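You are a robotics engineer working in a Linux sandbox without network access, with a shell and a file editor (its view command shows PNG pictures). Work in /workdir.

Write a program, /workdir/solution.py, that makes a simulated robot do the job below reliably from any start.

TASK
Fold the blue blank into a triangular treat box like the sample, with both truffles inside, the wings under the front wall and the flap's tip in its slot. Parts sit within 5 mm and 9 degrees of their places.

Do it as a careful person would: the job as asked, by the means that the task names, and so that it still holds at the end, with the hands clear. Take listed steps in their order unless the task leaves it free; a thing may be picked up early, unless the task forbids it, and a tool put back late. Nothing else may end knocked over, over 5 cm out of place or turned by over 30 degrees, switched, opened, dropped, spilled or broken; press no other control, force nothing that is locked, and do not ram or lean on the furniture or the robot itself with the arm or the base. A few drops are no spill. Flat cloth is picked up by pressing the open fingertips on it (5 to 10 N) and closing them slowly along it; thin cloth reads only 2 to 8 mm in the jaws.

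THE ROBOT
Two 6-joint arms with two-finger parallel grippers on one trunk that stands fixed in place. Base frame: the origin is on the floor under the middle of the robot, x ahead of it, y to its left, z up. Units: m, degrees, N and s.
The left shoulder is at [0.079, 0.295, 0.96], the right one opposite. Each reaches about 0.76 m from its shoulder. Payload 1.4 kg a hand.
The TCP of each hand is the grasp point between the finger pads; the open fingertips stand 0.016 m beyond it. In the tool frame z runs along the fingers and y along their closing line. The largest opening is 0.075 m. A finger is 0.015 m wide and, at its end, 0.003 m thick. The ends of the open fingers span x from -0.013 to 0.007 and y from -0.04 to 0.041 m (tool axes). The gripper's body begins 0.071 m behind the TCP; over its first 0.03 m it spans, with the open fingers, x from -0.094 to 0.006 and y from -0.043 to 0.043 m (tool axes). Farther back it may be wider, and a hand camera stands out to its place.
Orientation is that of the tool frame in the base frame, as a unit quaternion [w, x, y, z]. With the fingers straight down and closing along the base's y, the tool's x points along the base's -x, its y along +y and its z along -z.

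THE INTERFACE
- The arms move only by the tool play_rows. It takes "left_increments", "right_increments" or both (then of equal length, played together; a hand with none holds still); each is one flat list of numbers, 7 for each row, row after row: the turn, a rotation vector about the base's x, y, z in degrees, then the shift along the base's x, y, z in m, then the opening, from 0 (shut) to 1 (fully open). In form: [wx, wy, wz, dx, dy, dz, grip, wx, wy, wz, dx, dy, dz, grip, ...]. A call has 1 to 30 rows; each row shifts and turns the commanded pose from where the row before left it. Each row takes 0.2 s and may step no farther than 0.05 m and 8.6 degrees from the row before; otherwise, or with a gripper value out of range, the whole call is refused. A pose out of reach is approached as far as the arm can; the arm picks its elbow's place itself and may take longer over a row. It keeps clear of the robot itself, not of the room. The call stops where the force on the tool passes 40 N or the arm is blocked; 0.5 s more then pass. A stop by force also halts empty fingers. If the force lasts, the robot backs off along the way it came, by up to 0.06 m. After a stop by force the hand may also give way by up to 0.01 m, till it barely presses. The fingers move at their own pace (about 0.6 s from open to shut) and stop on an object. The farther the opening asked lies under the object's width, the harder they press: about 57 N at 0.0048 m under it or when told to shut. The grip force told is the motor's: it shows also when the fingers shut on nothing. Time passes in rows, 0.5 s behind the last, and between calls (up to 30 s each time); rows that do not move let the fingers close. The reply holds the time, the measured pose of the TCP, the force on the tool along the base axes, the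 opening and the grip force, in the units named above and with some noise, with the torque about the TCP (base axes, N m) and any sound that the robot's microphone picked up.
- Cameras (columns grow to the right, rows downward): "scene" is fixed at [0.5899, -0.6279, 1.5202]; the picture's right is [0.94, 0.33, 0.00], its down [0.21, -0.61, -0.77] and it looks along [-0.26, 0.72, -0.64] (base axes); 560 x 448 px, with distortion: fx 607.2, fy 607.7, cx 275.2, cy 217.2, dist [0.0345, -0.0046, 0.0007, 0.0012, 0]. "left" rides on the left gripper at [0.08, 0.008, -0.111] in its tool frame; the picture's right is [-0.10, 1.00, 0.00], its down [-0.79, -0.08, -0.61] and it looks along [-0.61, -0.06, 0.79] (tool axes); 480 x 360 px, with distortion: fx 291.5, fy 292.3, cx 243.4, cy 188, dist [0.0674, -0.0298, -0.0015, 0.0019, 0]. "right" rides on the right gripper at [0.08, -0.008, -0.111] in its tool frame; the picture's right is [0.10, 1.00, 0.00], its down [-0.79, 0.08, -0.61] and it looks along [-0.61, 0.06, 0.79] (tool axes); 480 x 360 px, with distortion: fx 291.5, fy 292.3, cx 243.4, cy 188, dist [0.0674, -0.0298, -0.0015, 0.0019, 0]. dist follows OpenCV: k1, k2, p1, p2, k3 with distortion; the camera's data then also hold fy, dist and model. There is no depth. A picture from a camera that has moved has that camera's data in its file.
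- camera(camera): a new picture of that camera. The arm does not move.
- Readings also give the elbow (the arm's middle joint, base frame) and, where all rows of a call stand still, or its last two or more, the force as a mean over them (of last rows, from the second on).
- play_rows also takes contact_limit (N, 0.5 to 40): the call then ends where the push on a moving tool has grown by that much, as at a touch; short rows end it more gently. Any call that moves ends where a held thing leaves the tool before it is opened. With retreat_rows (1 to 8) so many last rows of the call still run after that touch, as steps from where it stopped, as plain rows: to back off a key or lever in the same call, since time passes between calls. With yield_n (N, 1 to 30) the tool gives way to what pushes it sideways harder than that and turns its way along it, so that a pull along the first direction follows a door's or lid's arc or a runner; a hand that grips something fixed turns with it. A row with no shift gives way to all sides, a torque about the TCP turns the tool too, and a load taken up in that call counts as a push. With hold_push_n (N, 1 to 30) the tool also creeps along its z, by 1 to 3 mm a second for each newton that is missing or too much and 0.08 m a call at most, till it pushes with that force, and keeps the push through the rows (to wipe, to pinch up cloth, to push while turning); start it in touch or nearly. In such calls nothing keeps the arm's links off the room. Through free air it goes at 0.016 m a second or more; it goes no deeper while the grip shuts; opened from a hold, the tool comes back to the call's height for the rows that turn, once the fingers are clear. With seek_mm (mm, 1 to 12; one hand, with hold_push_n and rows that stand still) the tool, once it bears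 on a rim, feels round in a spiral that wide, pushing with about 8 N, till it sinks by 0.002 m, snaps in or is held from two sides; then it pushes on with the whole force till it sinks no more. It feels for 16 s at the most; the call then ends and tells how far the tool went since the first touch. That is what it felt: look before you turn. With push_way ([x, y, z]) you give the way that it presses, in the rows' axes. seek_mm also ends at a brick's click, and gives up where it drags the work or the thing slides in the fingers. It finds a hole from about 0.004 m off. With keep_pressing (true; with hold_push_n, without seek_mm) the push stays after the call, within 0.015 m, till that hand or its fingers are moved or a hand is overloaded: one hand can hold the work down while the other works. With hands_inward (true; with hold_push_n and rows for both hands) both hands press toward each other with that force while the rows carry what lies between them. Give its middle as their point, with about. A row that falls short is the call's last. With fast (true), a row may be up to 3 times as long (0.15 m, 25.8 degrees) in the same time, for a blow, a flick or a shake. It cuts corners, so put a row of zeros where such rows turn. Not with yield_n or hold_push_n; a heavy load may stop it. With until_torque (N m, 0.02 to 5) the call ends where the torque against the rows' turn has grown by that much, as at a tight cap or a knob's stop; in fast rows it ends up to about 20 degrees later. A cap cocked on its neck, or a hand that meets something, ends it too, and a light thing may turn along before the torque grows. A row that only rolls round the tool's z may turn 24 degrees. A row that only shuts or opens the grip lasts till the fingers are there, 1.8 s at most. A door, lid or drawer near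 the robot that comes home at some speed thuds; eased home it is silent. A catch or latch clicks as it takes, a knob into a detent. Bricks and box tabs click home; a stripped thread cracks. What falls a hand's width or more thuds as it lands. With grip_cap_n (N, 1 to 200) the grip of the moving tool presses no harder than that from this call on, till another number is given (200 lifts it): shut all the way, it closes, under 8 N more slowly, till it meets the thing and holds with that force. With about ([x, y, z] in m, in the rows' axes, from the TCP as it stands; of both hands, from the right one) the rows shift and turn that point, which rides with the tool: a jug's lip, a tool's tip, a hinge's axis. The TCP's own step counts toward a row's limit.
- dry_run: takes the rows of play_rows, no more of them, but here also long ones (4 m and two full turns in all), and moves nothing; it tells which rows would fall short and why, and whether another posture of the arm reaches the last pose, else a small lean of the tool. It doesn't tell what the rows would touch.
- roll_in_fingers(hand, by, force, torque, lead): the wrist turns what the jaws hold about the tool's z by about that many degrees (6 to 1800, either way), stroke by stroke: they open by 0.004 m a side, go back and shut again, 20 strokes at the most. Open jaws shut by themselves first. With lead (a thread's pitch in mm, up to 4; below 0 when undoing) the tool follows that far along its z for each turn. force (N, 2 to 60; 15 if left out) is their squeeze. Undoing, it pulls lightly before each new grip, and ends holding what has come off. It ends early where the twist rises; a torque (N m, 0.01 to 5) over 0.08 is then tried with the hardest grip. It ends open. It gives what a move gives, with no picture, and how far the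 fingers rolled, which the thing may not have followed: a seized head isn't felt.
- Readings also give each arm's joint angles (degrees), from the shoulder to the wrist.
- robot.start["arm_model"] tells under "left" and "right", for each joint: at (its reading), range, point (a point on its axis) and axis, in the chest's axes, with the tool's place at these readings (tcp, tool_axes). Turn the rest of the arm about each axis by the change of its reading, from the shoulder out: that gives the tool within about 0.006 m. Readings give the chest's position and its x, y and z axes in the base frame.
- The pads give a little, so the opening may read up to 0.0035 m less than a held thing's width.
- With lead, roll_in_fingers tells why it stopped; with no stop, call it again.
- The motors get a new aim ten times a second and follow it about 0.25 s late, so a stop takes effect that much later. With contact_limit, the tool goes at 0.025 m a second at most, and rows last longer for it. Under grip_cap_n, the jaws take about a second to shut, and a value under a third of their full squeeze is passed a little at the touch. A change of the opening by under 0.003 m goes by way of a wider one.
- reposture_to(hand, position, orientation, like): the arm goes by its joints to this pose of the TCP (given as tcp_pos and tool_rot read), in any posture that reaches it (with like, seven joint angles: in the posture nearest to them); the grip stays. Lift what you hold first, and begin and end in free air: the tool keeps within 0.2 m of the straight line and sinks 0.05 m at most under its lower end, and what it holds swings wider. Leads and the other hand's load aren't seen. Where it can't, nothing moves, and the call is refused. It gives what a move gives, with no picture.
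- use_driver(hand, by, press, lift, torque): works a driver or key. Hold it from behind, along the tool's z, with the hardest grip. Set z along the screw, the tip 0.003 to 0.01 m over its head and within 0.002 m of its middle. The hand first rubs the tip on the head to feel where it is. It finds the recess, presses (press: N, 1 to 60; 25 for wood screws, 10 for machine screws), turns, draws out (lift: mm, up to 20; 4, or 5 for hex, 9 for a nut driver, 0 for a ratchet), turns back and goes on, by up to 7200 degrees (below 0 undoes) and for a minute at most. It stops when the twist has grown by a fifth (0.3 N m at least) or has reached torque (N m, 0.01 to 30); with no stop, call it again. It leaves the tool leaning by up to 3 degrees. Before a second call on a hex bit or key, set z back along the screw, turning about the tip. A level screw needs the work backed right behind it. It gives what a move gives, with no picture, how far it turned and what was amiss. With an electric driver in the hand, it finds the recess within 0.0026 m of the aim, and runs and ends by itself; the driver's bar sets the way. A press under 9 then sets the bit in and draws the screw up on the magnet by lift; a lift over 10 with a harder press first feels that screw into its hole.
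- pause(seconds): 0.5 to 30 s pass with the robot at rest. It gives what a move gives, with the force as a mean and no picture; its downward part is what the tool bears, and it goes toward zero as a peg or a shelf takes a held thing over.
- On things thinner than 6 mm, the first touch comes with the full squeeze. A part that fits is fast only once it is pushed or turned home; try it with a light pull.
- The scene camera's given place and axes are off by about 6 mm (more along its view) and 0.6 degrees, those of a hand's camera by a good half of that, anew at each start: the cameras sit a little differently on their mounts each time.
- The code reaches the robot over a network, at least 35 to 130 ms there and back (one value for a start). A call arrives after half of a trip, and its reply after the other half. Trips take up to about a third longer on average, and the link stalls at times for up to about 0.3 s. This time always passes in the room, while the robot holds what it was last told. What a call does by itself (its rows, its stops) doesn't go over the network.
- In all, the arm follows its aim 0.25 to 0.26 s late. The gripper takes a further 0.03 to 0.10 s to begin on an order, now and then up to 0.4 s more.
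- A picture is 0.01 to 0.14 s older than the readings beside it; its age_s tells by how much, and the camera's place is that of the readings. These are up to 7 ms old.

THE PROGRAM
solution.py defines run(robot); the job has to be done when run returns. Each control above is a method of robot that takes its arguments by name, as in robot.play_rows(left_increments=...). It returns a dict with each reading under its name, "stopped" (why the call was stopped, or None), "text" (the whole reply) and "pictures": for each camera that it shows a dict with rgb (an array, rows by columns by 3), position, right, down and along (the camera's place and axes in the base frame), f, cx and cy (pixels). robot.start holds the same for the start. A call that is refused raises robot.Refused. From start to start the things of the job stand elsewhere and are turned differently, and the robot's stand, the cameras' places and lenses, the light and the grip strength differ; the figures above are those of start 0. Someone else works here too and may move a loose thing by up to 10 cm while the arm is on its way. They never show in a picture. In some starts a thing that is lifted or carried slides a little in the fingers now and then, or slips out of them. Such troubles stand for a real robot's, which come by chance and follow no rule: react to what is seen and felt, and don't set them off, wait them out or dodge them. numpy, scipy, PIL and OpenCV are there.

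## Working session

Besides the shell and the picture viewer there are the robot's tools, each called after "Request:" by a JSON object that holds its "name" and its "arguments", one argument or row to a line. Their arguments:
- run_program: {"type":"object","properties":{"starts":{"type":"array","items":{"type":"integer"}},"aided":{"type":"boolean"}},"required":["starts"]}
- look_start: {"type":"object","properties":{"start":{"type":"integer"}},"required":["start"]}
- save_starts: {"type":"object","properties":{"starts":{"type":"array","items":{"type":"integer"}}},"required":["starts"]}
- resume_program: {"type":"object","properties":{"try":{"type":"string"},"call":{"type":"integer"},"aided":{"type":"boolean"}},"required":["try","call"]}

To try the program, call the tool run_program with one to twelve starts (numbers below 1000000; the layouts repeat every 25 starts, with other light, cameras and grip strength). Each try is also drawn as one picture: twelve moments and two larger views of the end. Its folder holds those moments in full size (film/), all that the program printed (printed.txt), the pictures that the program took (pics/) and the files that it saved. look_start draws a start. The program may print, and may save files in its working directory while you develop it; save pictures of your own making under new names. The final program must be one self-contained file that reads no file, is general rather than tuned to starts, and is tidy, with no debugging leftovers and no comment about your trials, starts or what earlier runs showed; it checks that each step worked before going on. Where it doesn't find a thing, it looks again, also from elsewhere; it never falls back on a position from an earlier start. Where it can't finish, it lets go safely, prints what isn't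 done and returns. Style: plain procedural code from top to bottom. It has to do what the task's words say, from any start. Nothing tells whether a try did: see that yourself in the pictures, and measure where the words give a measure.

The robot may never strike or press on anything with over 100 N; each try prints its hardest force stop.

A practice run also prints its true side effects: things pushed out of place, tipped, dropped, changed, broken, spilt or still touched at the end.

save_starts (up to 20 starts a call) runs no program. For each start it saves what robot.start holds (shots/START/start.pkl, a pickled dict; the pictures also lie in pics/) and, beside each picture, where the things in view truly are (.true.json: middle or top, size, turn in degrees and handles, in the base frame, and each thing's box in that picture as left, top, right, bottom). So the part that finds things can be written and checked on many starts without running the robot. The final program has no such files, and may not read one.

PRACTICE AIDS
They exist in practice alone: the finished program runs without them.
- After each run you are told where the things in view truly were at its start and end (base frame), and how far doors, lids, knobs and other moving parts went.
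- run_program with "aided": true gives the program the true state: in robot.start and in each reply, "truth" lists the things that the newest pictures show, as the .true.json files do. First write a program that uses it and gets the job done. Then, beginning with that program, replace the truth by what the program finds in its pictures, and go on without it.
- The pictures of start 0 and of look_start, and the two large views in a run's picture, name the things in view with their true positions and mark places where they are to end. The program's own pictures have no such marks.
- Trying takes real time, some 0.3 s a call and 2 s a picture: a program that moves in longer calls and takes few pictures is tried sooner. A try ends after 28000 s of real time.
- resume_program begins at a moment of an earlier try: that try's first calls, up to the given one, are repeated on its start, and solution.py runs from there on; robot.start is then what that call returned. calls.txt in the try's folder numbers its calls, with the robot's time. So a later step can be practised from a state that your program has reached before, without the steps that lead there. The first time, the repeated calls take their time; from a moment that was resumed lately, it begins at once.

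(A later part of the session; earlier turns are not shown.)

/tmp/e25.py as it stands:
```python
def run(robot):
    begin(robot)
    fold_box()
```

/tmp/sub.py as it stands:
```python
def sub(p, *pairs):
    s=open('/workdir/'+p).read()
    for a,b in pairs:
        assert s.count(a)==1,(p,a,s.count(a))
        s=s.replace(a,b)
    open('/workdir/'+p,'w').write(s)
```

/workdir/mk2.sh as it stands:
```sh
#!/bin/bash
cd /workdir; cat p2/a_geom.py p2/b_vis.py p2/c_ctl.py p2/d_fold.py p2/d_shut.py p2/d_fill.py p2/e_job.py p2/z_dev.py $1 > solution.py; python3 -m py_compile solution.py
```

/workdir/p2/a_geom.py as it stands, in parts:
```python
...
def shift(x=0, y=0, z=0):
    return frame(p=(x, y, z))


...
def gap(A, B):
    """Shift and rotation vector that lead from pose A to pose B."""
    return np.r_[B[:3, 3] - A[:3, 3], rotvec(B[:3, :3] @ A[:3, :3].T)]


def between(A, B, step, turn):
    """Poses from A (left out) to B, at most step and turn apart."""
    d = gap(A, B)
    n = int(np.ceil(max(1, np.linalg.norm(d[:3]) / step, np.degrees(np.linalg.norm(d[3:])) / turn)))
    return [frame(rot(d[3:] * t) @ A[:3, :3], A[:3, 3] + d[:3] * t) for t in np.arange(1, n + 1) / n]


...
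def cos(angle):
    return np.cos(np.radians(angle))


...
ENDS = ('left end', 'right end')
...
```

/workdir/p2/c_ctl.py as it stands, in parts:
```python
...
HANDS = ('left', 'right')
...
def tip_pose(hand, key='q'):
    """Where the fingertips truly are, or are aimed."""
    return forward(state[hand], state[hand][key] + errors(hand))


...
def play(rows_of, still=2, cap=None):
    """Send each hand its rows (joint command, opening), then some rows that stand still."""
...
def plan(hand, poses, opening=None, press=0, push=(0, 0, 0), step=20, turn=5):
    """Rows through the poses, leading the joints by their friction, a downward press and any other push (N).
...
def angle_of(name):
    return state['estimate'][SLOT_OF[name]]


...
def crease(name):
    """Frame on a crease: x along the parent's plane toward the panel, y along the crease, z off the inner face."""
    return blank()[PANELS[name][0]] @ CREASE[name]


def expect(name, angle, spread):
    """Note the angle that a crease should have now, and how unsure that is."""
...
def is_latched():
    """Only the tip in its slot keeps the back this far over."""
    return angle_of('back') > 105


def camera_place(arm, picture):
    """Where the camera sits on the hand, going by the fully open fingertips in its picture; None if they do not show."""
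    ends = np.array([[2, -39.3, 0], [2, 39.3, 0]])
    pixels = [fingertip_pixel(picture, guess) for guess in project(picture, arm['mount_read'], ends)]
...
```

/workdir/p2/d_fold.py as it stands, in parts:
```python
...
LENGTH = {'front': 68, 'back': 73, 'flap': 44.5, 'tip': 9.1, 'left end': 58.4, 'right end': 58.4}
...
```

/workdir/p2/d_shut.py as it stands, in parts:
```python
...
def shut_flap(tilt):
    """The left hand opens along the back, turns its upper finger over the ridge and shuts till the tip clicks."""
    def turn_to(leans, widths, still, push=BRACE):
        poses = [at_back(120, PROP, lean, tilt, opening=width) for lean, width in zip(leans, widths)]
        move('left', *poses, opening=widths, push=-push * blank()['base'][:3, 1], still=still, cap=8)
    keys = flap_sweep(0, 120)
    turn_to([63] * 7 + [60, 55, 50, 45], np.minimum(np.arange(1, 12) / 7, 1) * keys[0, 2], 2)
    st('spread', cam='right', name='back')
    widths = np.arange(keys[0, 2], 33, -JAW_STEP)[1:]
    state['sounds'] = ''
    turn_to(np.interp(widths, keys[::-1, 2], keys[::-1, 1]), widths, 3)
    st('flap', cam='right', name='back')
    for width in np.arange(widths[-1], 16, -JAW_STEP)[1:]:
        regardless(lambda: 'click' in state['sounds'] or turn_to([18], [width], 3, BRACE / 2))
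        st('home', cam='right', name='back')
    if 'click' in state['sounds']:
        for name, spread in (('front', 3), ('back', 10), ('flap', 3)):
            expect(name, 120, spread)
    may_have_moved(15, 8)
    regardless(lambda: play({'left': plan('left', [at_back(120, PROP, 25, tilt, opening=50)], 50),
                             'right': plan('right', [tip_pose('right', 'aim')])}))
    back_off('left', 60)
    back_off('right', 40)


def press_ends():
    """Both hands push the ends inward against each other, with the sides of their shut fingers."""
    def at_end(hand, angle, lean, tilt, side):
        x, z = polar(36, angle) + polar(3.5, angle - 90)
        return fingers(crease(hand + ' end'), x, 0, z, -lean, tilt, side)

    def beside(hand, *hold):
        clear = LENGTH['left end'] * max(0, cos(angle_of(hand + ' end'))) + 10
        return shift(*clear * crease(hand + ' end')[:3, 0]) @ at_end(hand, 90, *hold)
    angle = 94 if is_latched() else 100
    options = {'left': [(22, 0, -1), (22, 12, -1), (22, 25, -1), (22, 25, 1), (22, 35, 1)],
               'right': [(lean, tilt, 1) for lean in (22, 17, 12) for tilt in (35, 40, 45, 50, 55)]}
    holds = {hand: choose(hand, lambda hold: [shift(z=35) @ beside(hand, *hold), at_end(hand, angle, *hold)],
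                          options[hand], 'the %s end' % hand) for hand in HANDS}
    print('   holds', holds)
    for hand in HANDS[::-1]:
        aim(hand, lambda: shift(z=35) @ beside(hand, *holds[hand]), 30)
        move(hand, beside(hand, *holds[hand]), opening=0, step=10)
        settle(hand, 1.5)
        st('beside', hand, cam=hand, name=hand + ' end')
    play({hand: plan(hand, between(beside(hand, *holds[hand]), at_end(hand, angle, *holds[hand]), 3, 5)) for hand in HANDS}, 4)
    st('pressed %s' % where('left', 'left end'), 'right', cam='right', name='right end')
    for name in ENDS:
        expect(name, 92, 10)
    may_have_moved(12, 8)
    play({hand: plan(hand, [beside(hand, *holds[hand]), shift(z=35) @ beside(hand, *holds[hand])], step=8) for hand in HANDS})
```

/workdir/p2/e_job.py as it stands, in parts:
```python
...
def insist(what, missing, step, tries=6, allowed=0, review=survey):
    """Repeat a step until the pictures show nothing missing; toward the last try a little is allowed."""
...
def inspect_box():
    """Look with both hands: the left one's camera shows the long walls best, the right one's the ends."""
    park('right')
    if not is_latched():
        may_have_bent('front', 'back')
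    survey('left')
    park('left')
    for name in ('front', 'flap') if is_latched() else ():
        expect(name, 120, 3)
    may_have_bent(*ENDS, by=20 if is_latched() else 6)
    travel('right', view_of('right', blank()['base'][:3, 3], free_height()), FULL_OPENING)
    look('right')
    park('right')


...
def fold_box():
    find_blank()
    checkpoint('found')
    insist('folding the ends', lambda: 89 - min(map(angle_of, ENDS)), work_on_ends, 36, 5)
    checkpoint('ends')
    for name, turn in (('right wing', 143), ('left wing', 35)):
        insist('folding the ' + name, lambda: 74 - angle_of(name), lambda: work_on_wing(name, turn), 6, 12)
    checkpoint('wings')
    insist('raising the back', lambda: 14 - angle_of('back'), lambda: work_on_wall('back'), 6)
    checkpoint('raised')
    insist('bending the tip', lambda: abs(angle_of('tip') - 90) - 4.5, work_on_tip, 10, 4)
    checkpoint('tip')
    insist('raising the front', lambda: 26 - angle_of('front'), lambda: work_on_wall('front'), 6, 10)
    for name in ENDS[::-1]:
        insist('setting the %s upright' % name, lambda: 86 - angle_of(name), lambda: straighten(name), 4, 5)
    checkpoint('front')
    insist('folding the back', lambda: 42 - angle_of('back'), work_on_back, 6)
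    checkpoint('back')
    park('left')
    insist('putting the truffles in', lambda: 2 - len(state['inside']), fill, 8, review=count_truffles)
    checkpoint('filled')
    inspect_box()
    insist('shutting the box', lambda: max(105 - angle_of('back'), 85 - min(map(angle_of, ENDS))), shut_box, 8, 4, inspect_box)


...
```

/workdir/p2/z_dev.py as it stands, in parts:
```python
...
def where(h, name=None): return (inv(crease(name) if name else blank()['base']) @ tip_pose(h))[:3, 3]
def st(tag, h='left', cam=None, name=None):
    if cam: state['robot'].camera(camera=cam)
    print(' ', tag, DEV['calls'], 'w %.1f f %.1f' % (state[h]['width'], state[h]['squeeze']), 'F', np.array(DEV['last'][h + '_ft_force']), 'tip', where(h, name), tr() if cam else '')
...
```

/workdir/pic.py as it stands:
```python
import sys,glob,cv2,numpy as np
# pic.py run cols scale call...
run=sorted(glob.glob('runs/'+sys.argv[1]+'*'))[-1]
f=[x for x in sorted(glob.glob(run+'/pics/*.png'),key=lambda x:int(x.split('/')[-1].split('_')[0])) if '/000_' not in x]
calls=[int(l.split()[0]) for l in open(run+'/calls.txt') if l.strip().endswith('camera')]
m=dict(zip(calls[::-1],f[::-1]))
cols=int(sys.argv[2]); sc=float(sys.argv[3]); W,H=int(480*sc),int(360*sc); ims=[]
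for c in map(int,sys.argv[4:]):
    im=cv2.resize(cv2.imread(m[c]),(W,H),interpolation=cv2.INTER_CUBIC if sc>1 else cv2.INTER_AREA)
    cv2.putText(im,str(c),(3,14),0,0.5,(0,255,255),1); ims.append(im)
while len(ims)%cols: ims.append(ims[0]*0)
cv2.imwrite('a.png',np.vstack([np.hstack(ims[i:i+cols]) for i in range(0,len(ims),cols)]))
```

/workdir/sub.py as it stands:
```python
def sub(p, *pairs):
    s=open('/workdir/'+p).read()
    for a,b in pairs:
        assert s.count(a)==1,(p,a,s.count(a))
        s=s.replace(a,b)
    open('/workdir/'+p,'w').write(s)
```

View /workdir/a.png

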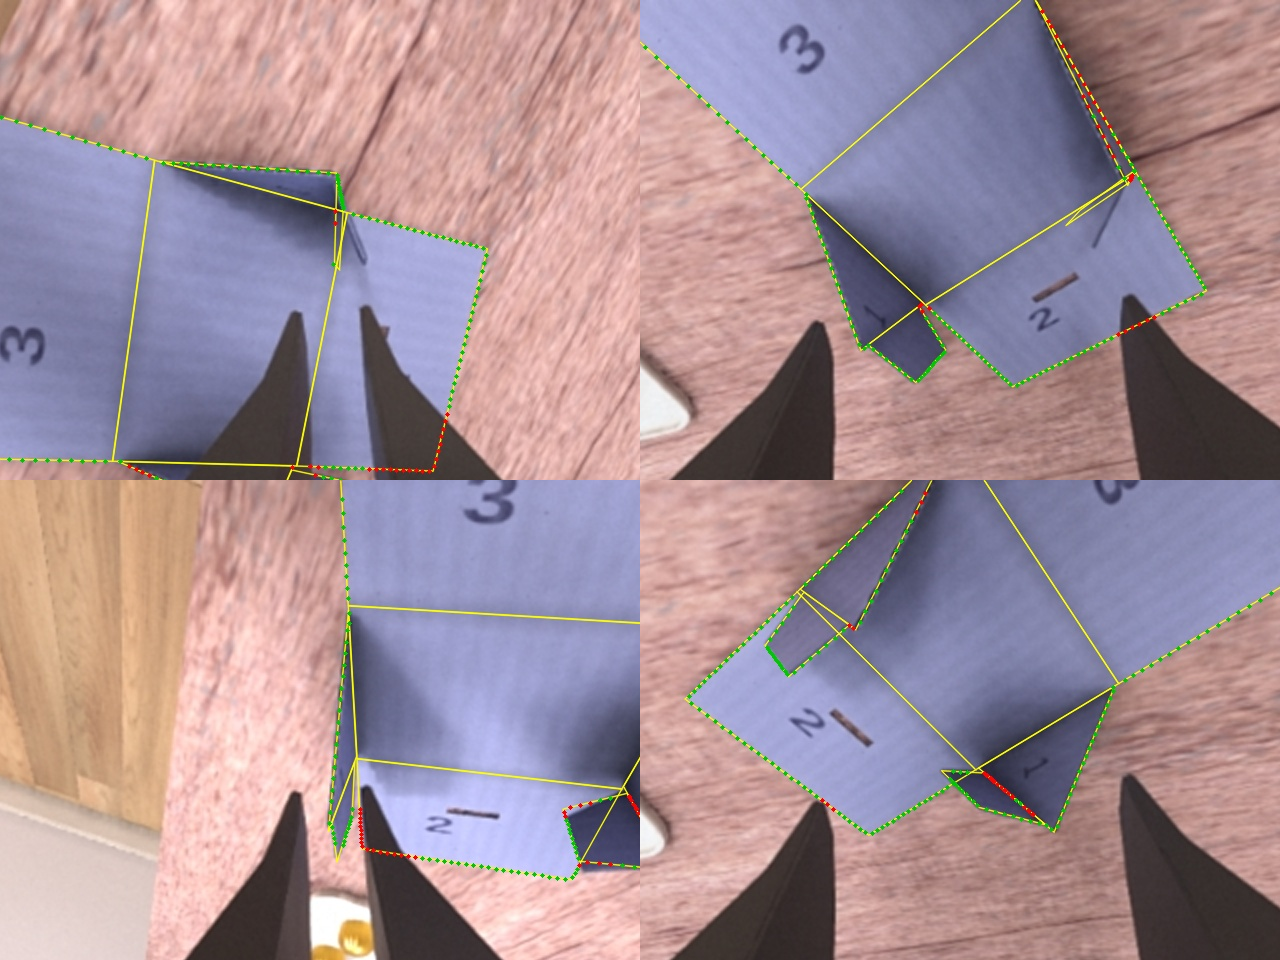

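```bash
cd /workdir; cat > s1.py <<'E'
from sub import sub
sub('p2/c_ctl.py',
('''    return angle_of('back') > 105''','''    return angle_of('back') > 105


def expect_latched():
    for name in ('front', 'back', 'flap', 'tip', 'left wing', 'right wing'):
        expect(name, 120 if name in ('front', 'back', 'flap') else 90, 2)'''))
sub('p2/d_shut.py',
("""        for name, spread in (('front', 3), ('back', 10), ('flap', 3)):
            expect(name, 120, spread)
""","""        expect_latched()
"""),
("""    play({hand: plan(hand, between(beside(hand, *holds[hand]), at_end(hand, angle, *holds[hand]), 3, 5)) for hand in HANDS}, 4)
    st('pressed %s' % where('left', 'left end'), 'right', cam='right', name='right end')
""","""    goals = {hand: at_end(hand, angle, *holds[hand]) for hand in HANDS}
    for _ in range(2):
        play({hand: plan(hand, [goals[hand]], step=3) for hand in HANDS}, 4)
        st('pressed %s' % where('left', 'left end'), 'right', cam='right', name='right end')
        for hand in HANDS:
            outside = crease(hand + ' end')[:3, 0]
            short = np.clip(outside @ gap(goals[hand], tip_pose(hand))[:3], 0, 10)
            goals[hand] = shift(*-short * outside) @ goals[hand]
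"""))
sub('p2/e_job.py',
("""    for name in ('front', 'flap') if is_latched() else ():
        expect(name, 120, 3)
""","""    if is_latched():
        expect_latched()
"""),
("""    for name, turn in (('right wing', 143), ('left wing', 35)):
""","""    for name, turn in 2 * (('right wing', 143), ('left wing', 35)):  # each shows best while the other is folded
"""))
E
python3 s1.py; grep -n "^def gap" -A6 p2/a_geom.py; cat > e41.py <<'E'
RESUME=('093_start113','filled')
def fold_box():
    inspect_box()
    insist('shutting the box', lambda: max(105 - angle_of('back'), 85 - min(map(angle_of, ENDS))), shut_box, 8, 4, inspect_box)
E
./mk2.sh e41.py
```

```text
60:def gap(A, B):
61-    """Shift and rotation vector that lead from pose A to pose B."""
62-    return np.r_[B[:3, 3] - A[:3, 3], rotvec(B[:3, :3] @ A[:3, :3].T)]
63-
64-
65-def between(A, B, step, turn):
66-    """Poses from A (left out) to B, at most step and turn apart."""
```

Request:
{"name": "resume_program", "arguments": {
  "try": "runs/093_start113",
  "call": 500,
  "aided": true
}}

```text
start 113: the program ran to its end; ended at 1006 s after 105 calls; force stops 0; side effects: none; picture: runs/094_start113/film.png
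truly, at the start (base frame, m): blue box blank middle [0.461, 0.222, 0.751], turned 30.0 degrees; gold truffle middle [0.485, 0.013, 0.764], turned -92.0 degrees; gold truffle middle [0.483, -0.045, 0.764], turned -92.0 degrees; ruler middle [0.47, -0.43, 0.751], turned -10.0 degrees; blue box blank left wing middle [0.402, 0.159, 0.751], turned to 0.0 degrees (shut 90.0, open 0.0); blue box blank left end middle [0.401, 0.188, 0.751], turned to 0.0 degrees (shut 90.0, open 0.0); blue box blank back middle [0.426, 0.284, 0.751], turned to 0.0 degrees (shut 120.0, open 0.0); blue box blank flap middle [0.4, 0.33, 0.751], turned to 0.0 degrees (shut 120.0, open 0.0); blue box blank front middle [0.495, 0.162, 0.751], turned to 0.0 degrees (shut 120.0, open 0.0); blue box blank tip middle [0.384, 0.357, 0.751], turned to 0.0 degrees (shut 90.0, open 0.0); blue box blank right end middle [0.521, 0.257, 0.751], turned to 0.0 degrees (shut 90.0, open 0.0); truffle dish middle [0.484, -0.016, 0.754], turned -92.0 degrees; blue box blank right wing middle [0.546, 0.24, 0.751], turned to 0.0 degrees (shut 90.0, open 0.0)
truly, at the end (base frame, m): blue box blank middle [0.446, 0.196, 0.751], turned -28.0 degrees; ruler middle [0.47, -0.43, 0.751], turned -10.0 degrees; blue box blank left end middle [0.403, 0.219, 0.77], turned to 94.1 degrees (shut 90.0, open 0.0); blue box blank back middle [0.453, 0.21, 0.782], turned to 120.6 degrees (shut 120.0, open 0.0); blue box blank flap middle [0.44, 0.186, 0.798], turned to 117.1 degrees (shut 120.0, open 0.0); finished sample box middle [0.53, 0.526, 0.782], turned -83.0 degrees; blue box blank front middle [0.437, 0.179, 0.78], turned to 119.2 degrees (shut 120.0, open 0.0); blue box blank right end middle [0.49, 0.172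, 0.77], turned to 88.0 degrees (shut 90.0, open 0.0); kitchen scale tare button middle [0.654, -0.465, 0.769], slid to -0.0 (shut 0.0, open 0.002); kitchen scale middle [0.74, -0.41, 0.759], turned -90.0 degrees; blue card snippet middle [0.686, -0.216, 0.75], turned -125.0 degrees
truly, parts that move: blue box blank left wing turns from 90 (shut) to 0 (open) degrees: 0 at the start, -6.5 to 158.7 on the way, 86.5 at the end; blue box blank left end turns from 90 (shut) to 0 (open) degrees: 0 at the start, 0 to 166.9 on the way, 94.1 at the end; blue box blank back turns from 120 (shut) to 0 (open) degrees: 0 at the start, 0 to 120.7 on the way, 120.6 at the end; blue box blank flap turns from 120 (shut) to 0 (open) degrees: 0 at the start, -21.8 to 117.2 on the way, 117.1 at the end; blue box blank front turns from 120 (shut) to 0 (open) degrees: 0 at the start, 0 to 120.4 on the way, 119.2 at the end; blue box blank tip turns from 90 (shut) to 0 (open) degrees: 0 at the start, 0 to 172 on the way, 97.5 at the end; blue box blank right end turns from 90 (shut) to 0 (open) degrees: 0 at the start, 0 to 167 on the way, 88 at the end; blue box blank right wing turns from 90 (shut) to 0 (open) degrees: 0 at the start, -7.2 to 104.6 on the way, 89.4 at the end
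The box is shut with both truffles inside.
```

```bash
cd /workdir; grep -v -E 'pushed|home|spread' runs/094_start113/log.txt | cut -c1-200
```

```text
Ll 503 True 155/163 b4.5  j [1.7 0.2 0.1] [439 190 -26] T 434 193 -25  ERR flap+8
Lr 506 True 160/160 b1.4  j [-1.   1.3  0.3] [439 190 -26] T 434 193 -25  ERR flap+8
Lr 510 True 119/130 b1.8  j [0.3 1.2 0.1] [439 190 -26] T 434 193 -25  ERR flap+8
Ll 513 True 84/93 b7.9 x2 j [-5.   2.4  3.9] [439 188 -27] T 434 193 -25  ERR flap+6
  before 521 w 0.0 f 40.4 F [-2.1  0.3  0.3] tip [87.4  1.1 74. ] T 434 193 -25 
  flap 535 w 33.6 f 0.1 F [5.1 4.3 1.4] tip [-35.3  -4.3  47.9] T 441 188 -27 front=119 flap=102 Rend=72 Rwing=96 Lwing=86
   !! 536 heard: click
Ll 547 True 44/44 b3.6  j [-7.5 -9.9 -3.3] [447 192 -28] T 446 195 -28  ERR Rend+14
Lr 550 True 12/12 b6.7  j [-3.5 -1.3  0.3] [449 192 -28] T 446 195 -28  
   holds {'left': (22, 0, -1), 'right': (22, 50, 1)}
Lr 554 True 13/13 b3.0  j [-2.  -0.   1.4] [449 192 -28] T 446 195 -28  
  beside 558 w 0.0 f 15.2 F [ 1.7  1.4 -2.8] tip [28.6 -0.4 37. ] T 446 195 -28 
Ll 560 True 25/26 b2.3  j [-0.4  2.   0.8] [451 190 -28] T 446 195 -28  ERR Lend-24
Ll 562 True 14/14 b1.6  j [ 0.3 -1.7  0.5] [451 191 -28] T 446 195 -28  ERR Lend-24
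Ll 564 True 47/47 b1.9  j [ 0.4  0.4 -0.8] [450 190 -28] T 446 195 -28  ERR Lend-24
shutting the box: the blank is not where it was
Ll 570 True 70/72 b2.6  j [ 1.2  0.6 -1.2] [449 190 -29] T 446 195 -28  ERR front-21 Lend-22
Lr 573 True 15/16 b4.8  j [ 2.2 -1.2 -0.2] [448 190 -29] T 446 195 -28  ERR Lend-4
   holds {'left': (22, 0, -1), 'right': (22, 50, 1)}
Lr 577 True 15/15 b2.8  j [-2.2 -0.4  0.6] [449 190 -29] T 446 195 -28  ERR Lend-4
  beside 583 w 0.2 f 0.0 F [ 2.5  1.6 -0.8] tip [31.1  1.8 38. ] T 446 195 -28 
Ll 585 True 9/10 b2.0  j [-1.4  0.9  0.2] [450 189 -29] T 446 195 -28  
  beside 591 w 0.0 f 42.3 F [-2.2  0.7  2.1] tip [14.2  0.9 34.3] T 446 195 -28 
  pressed [ 4.8  1.3 31.4] 593 w 0.2 f 0.1 F [ 9.4  7.2 -3.3] tip [ 9.1  1.7 31.6] T 446 195 -28 Rend=75
  pressed [ 1.1  2.5 31.5] 595 w 0.2 f 0.1 F [ 8.1  5.7 -2.1] tip [ 2.1  1.6 30.5] T 446 196 -28 Rend=86 Rwing=90
Ll 599 True 51/52 b2.4  j [ 1.  -1.2 -0.8] [450 190 -29] T 446 196 -28 Rend=88 ERR Rend+5
Lr 602 True 0/0 b4.6  j [ 0.5  1.  -0.5] [450 189 -29] T 446 196 -28  ERR Rend+5
The box is shut with both truffles inside.
```

```bash
cd /workdir; grep -E '^(55[0-9]|56[0-9]|58[0-9]|590) l' runs/094_start113/forces.txt; python pic.py 094_start113 3 1 560 562 564 585 593 595
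```

```text
552 l F [-0.6  0.6  2. ] q [-20.4  16.   91.5  73.3  90.1  -1.3] p [338.3 405.3 957.6] w 0.075 
559 l F [-0.4  0.9  2.6] q [  1.2   8.5 133.6  13.   82.3  64.4] p [396.2 231.2 844.3] w 0.0301 
561 l F [ 0.9 -0.1  1. ] q [ -1.2  11.5 135.   20.8  79.6  62.1] p [349.7 237.7 818.1] w 0.0301 
563 l F [ 0.5 -0.1  2.7] q [ -1.    7.1 132.7  16.4  79.8  62.1] p [391.9 238.3 854.2] w 0.0301 
569 l F [-6.7  1.9 -0.3] q [14.9 37.  87.5 57.  88.8 -1.8] p [411.7 203.9 842.7] w 0.075 
584 l F [0.9 1.1 3. ] q [  1.2   8.7 133.2  13.7  82.3  64.3] p [396.2 231.2 844.6] w 0.0301 
586 l F [ 0.9 -0.3  1.2] q [  1.1  21.1 133.2  10.6  81.2  64.2] p [376.6 229.4 782.8] w 0.0 
587 l F [-1.7  0.  -2.8] q [  0.9  18.  133.   11.3  81.   64.2] p [384.  230.  798.6] w 0.0 
588 l F [-4.6  1.7  0.8] q [  1.2  19.1 133.   10.9  80.9  64.1] p [382.5 227.8 793.8] w 0.0 
589 l F [ 1.3 -0.6 -3.3] q [  0.8  17.9 133.   10.8  81.   64.1] p [386.4 230.  799.7] w 0.0 
590 l F [-2.2  0.7  2.1] q [  1.1  18.7 133.   10.8  80.9  64.2] p [383.5 228.2 795.8] w 0.0 
```

View /workdir/a.png

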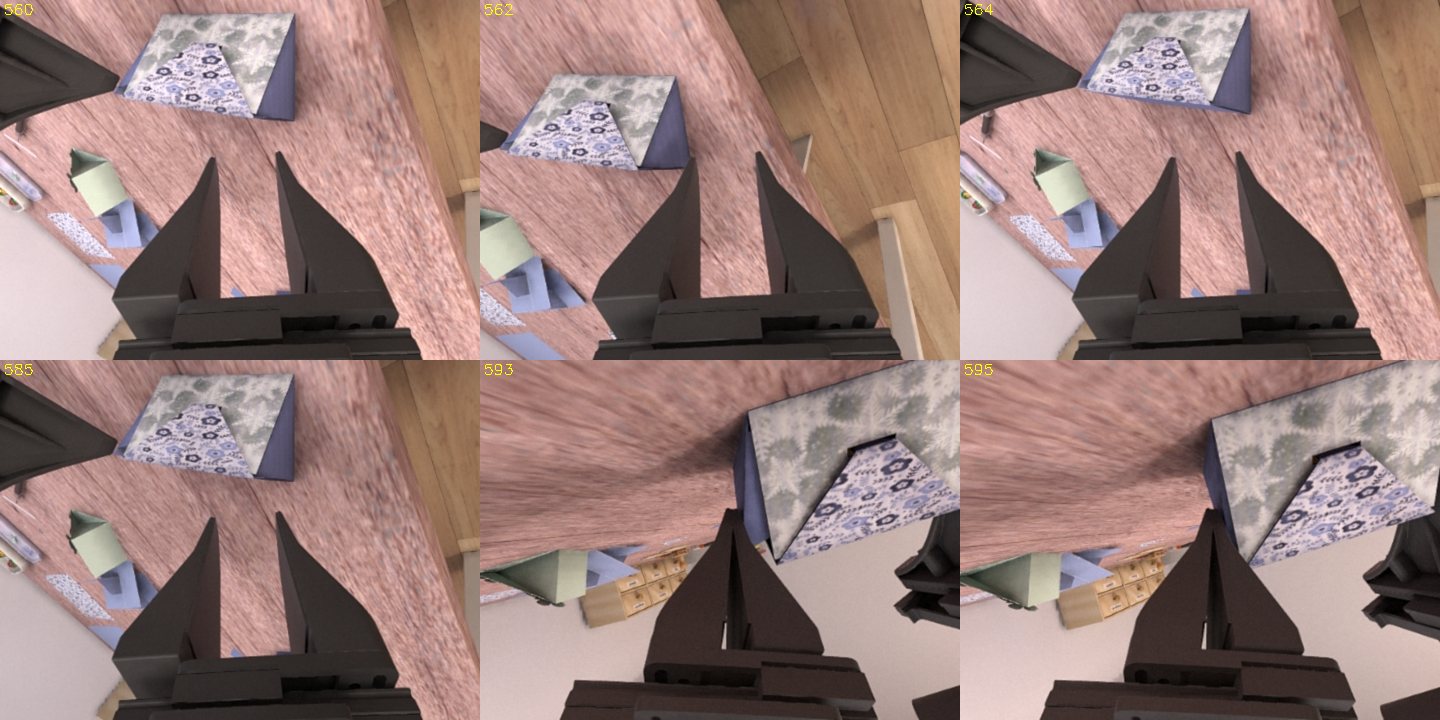

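```bash
cd /workdir; cat > s1.py <<'E'
from sub import sub
sub('p2/d_shut.py',
("""        clear = LENGTH['left end'] * max(0, cos(angle_of(hand + ' end'))) + 10
        return shift(*clear * crease(hand + ' end')[:3, 0]) @ at_end(hand, 90, *hold)
""","""        return shift(*clear[hand] * crease(hand + ' end')[:3, 0]) @ at_end(hand, 90, *hold)
    clear = {hand: LENGTH['left end'] * max(0, cos(angle_of(hand + ' end'))) + 12 for hand in HANDS}
"""))
E
python3 s1.py; ./mk2.sh e25.py; ENDS=1 python3 mock2.py 0 7 13 2>&1 | tail -5
```

```text
# 0 << The box is shut with both truffles inside.  [440. 170. -26.] >> OK 246 lift/truffle dish:1 press_ends/gold truffle:2
# 7 << The box is shut with both truffles inside.  [458.  90. -26.] >> OK 239 
# 13 << The box is shut with both truffles inside.  [440. 200. -26.] >> OK 243 press_ends/gold truffle:5 press_ends/truffle dish:6
```

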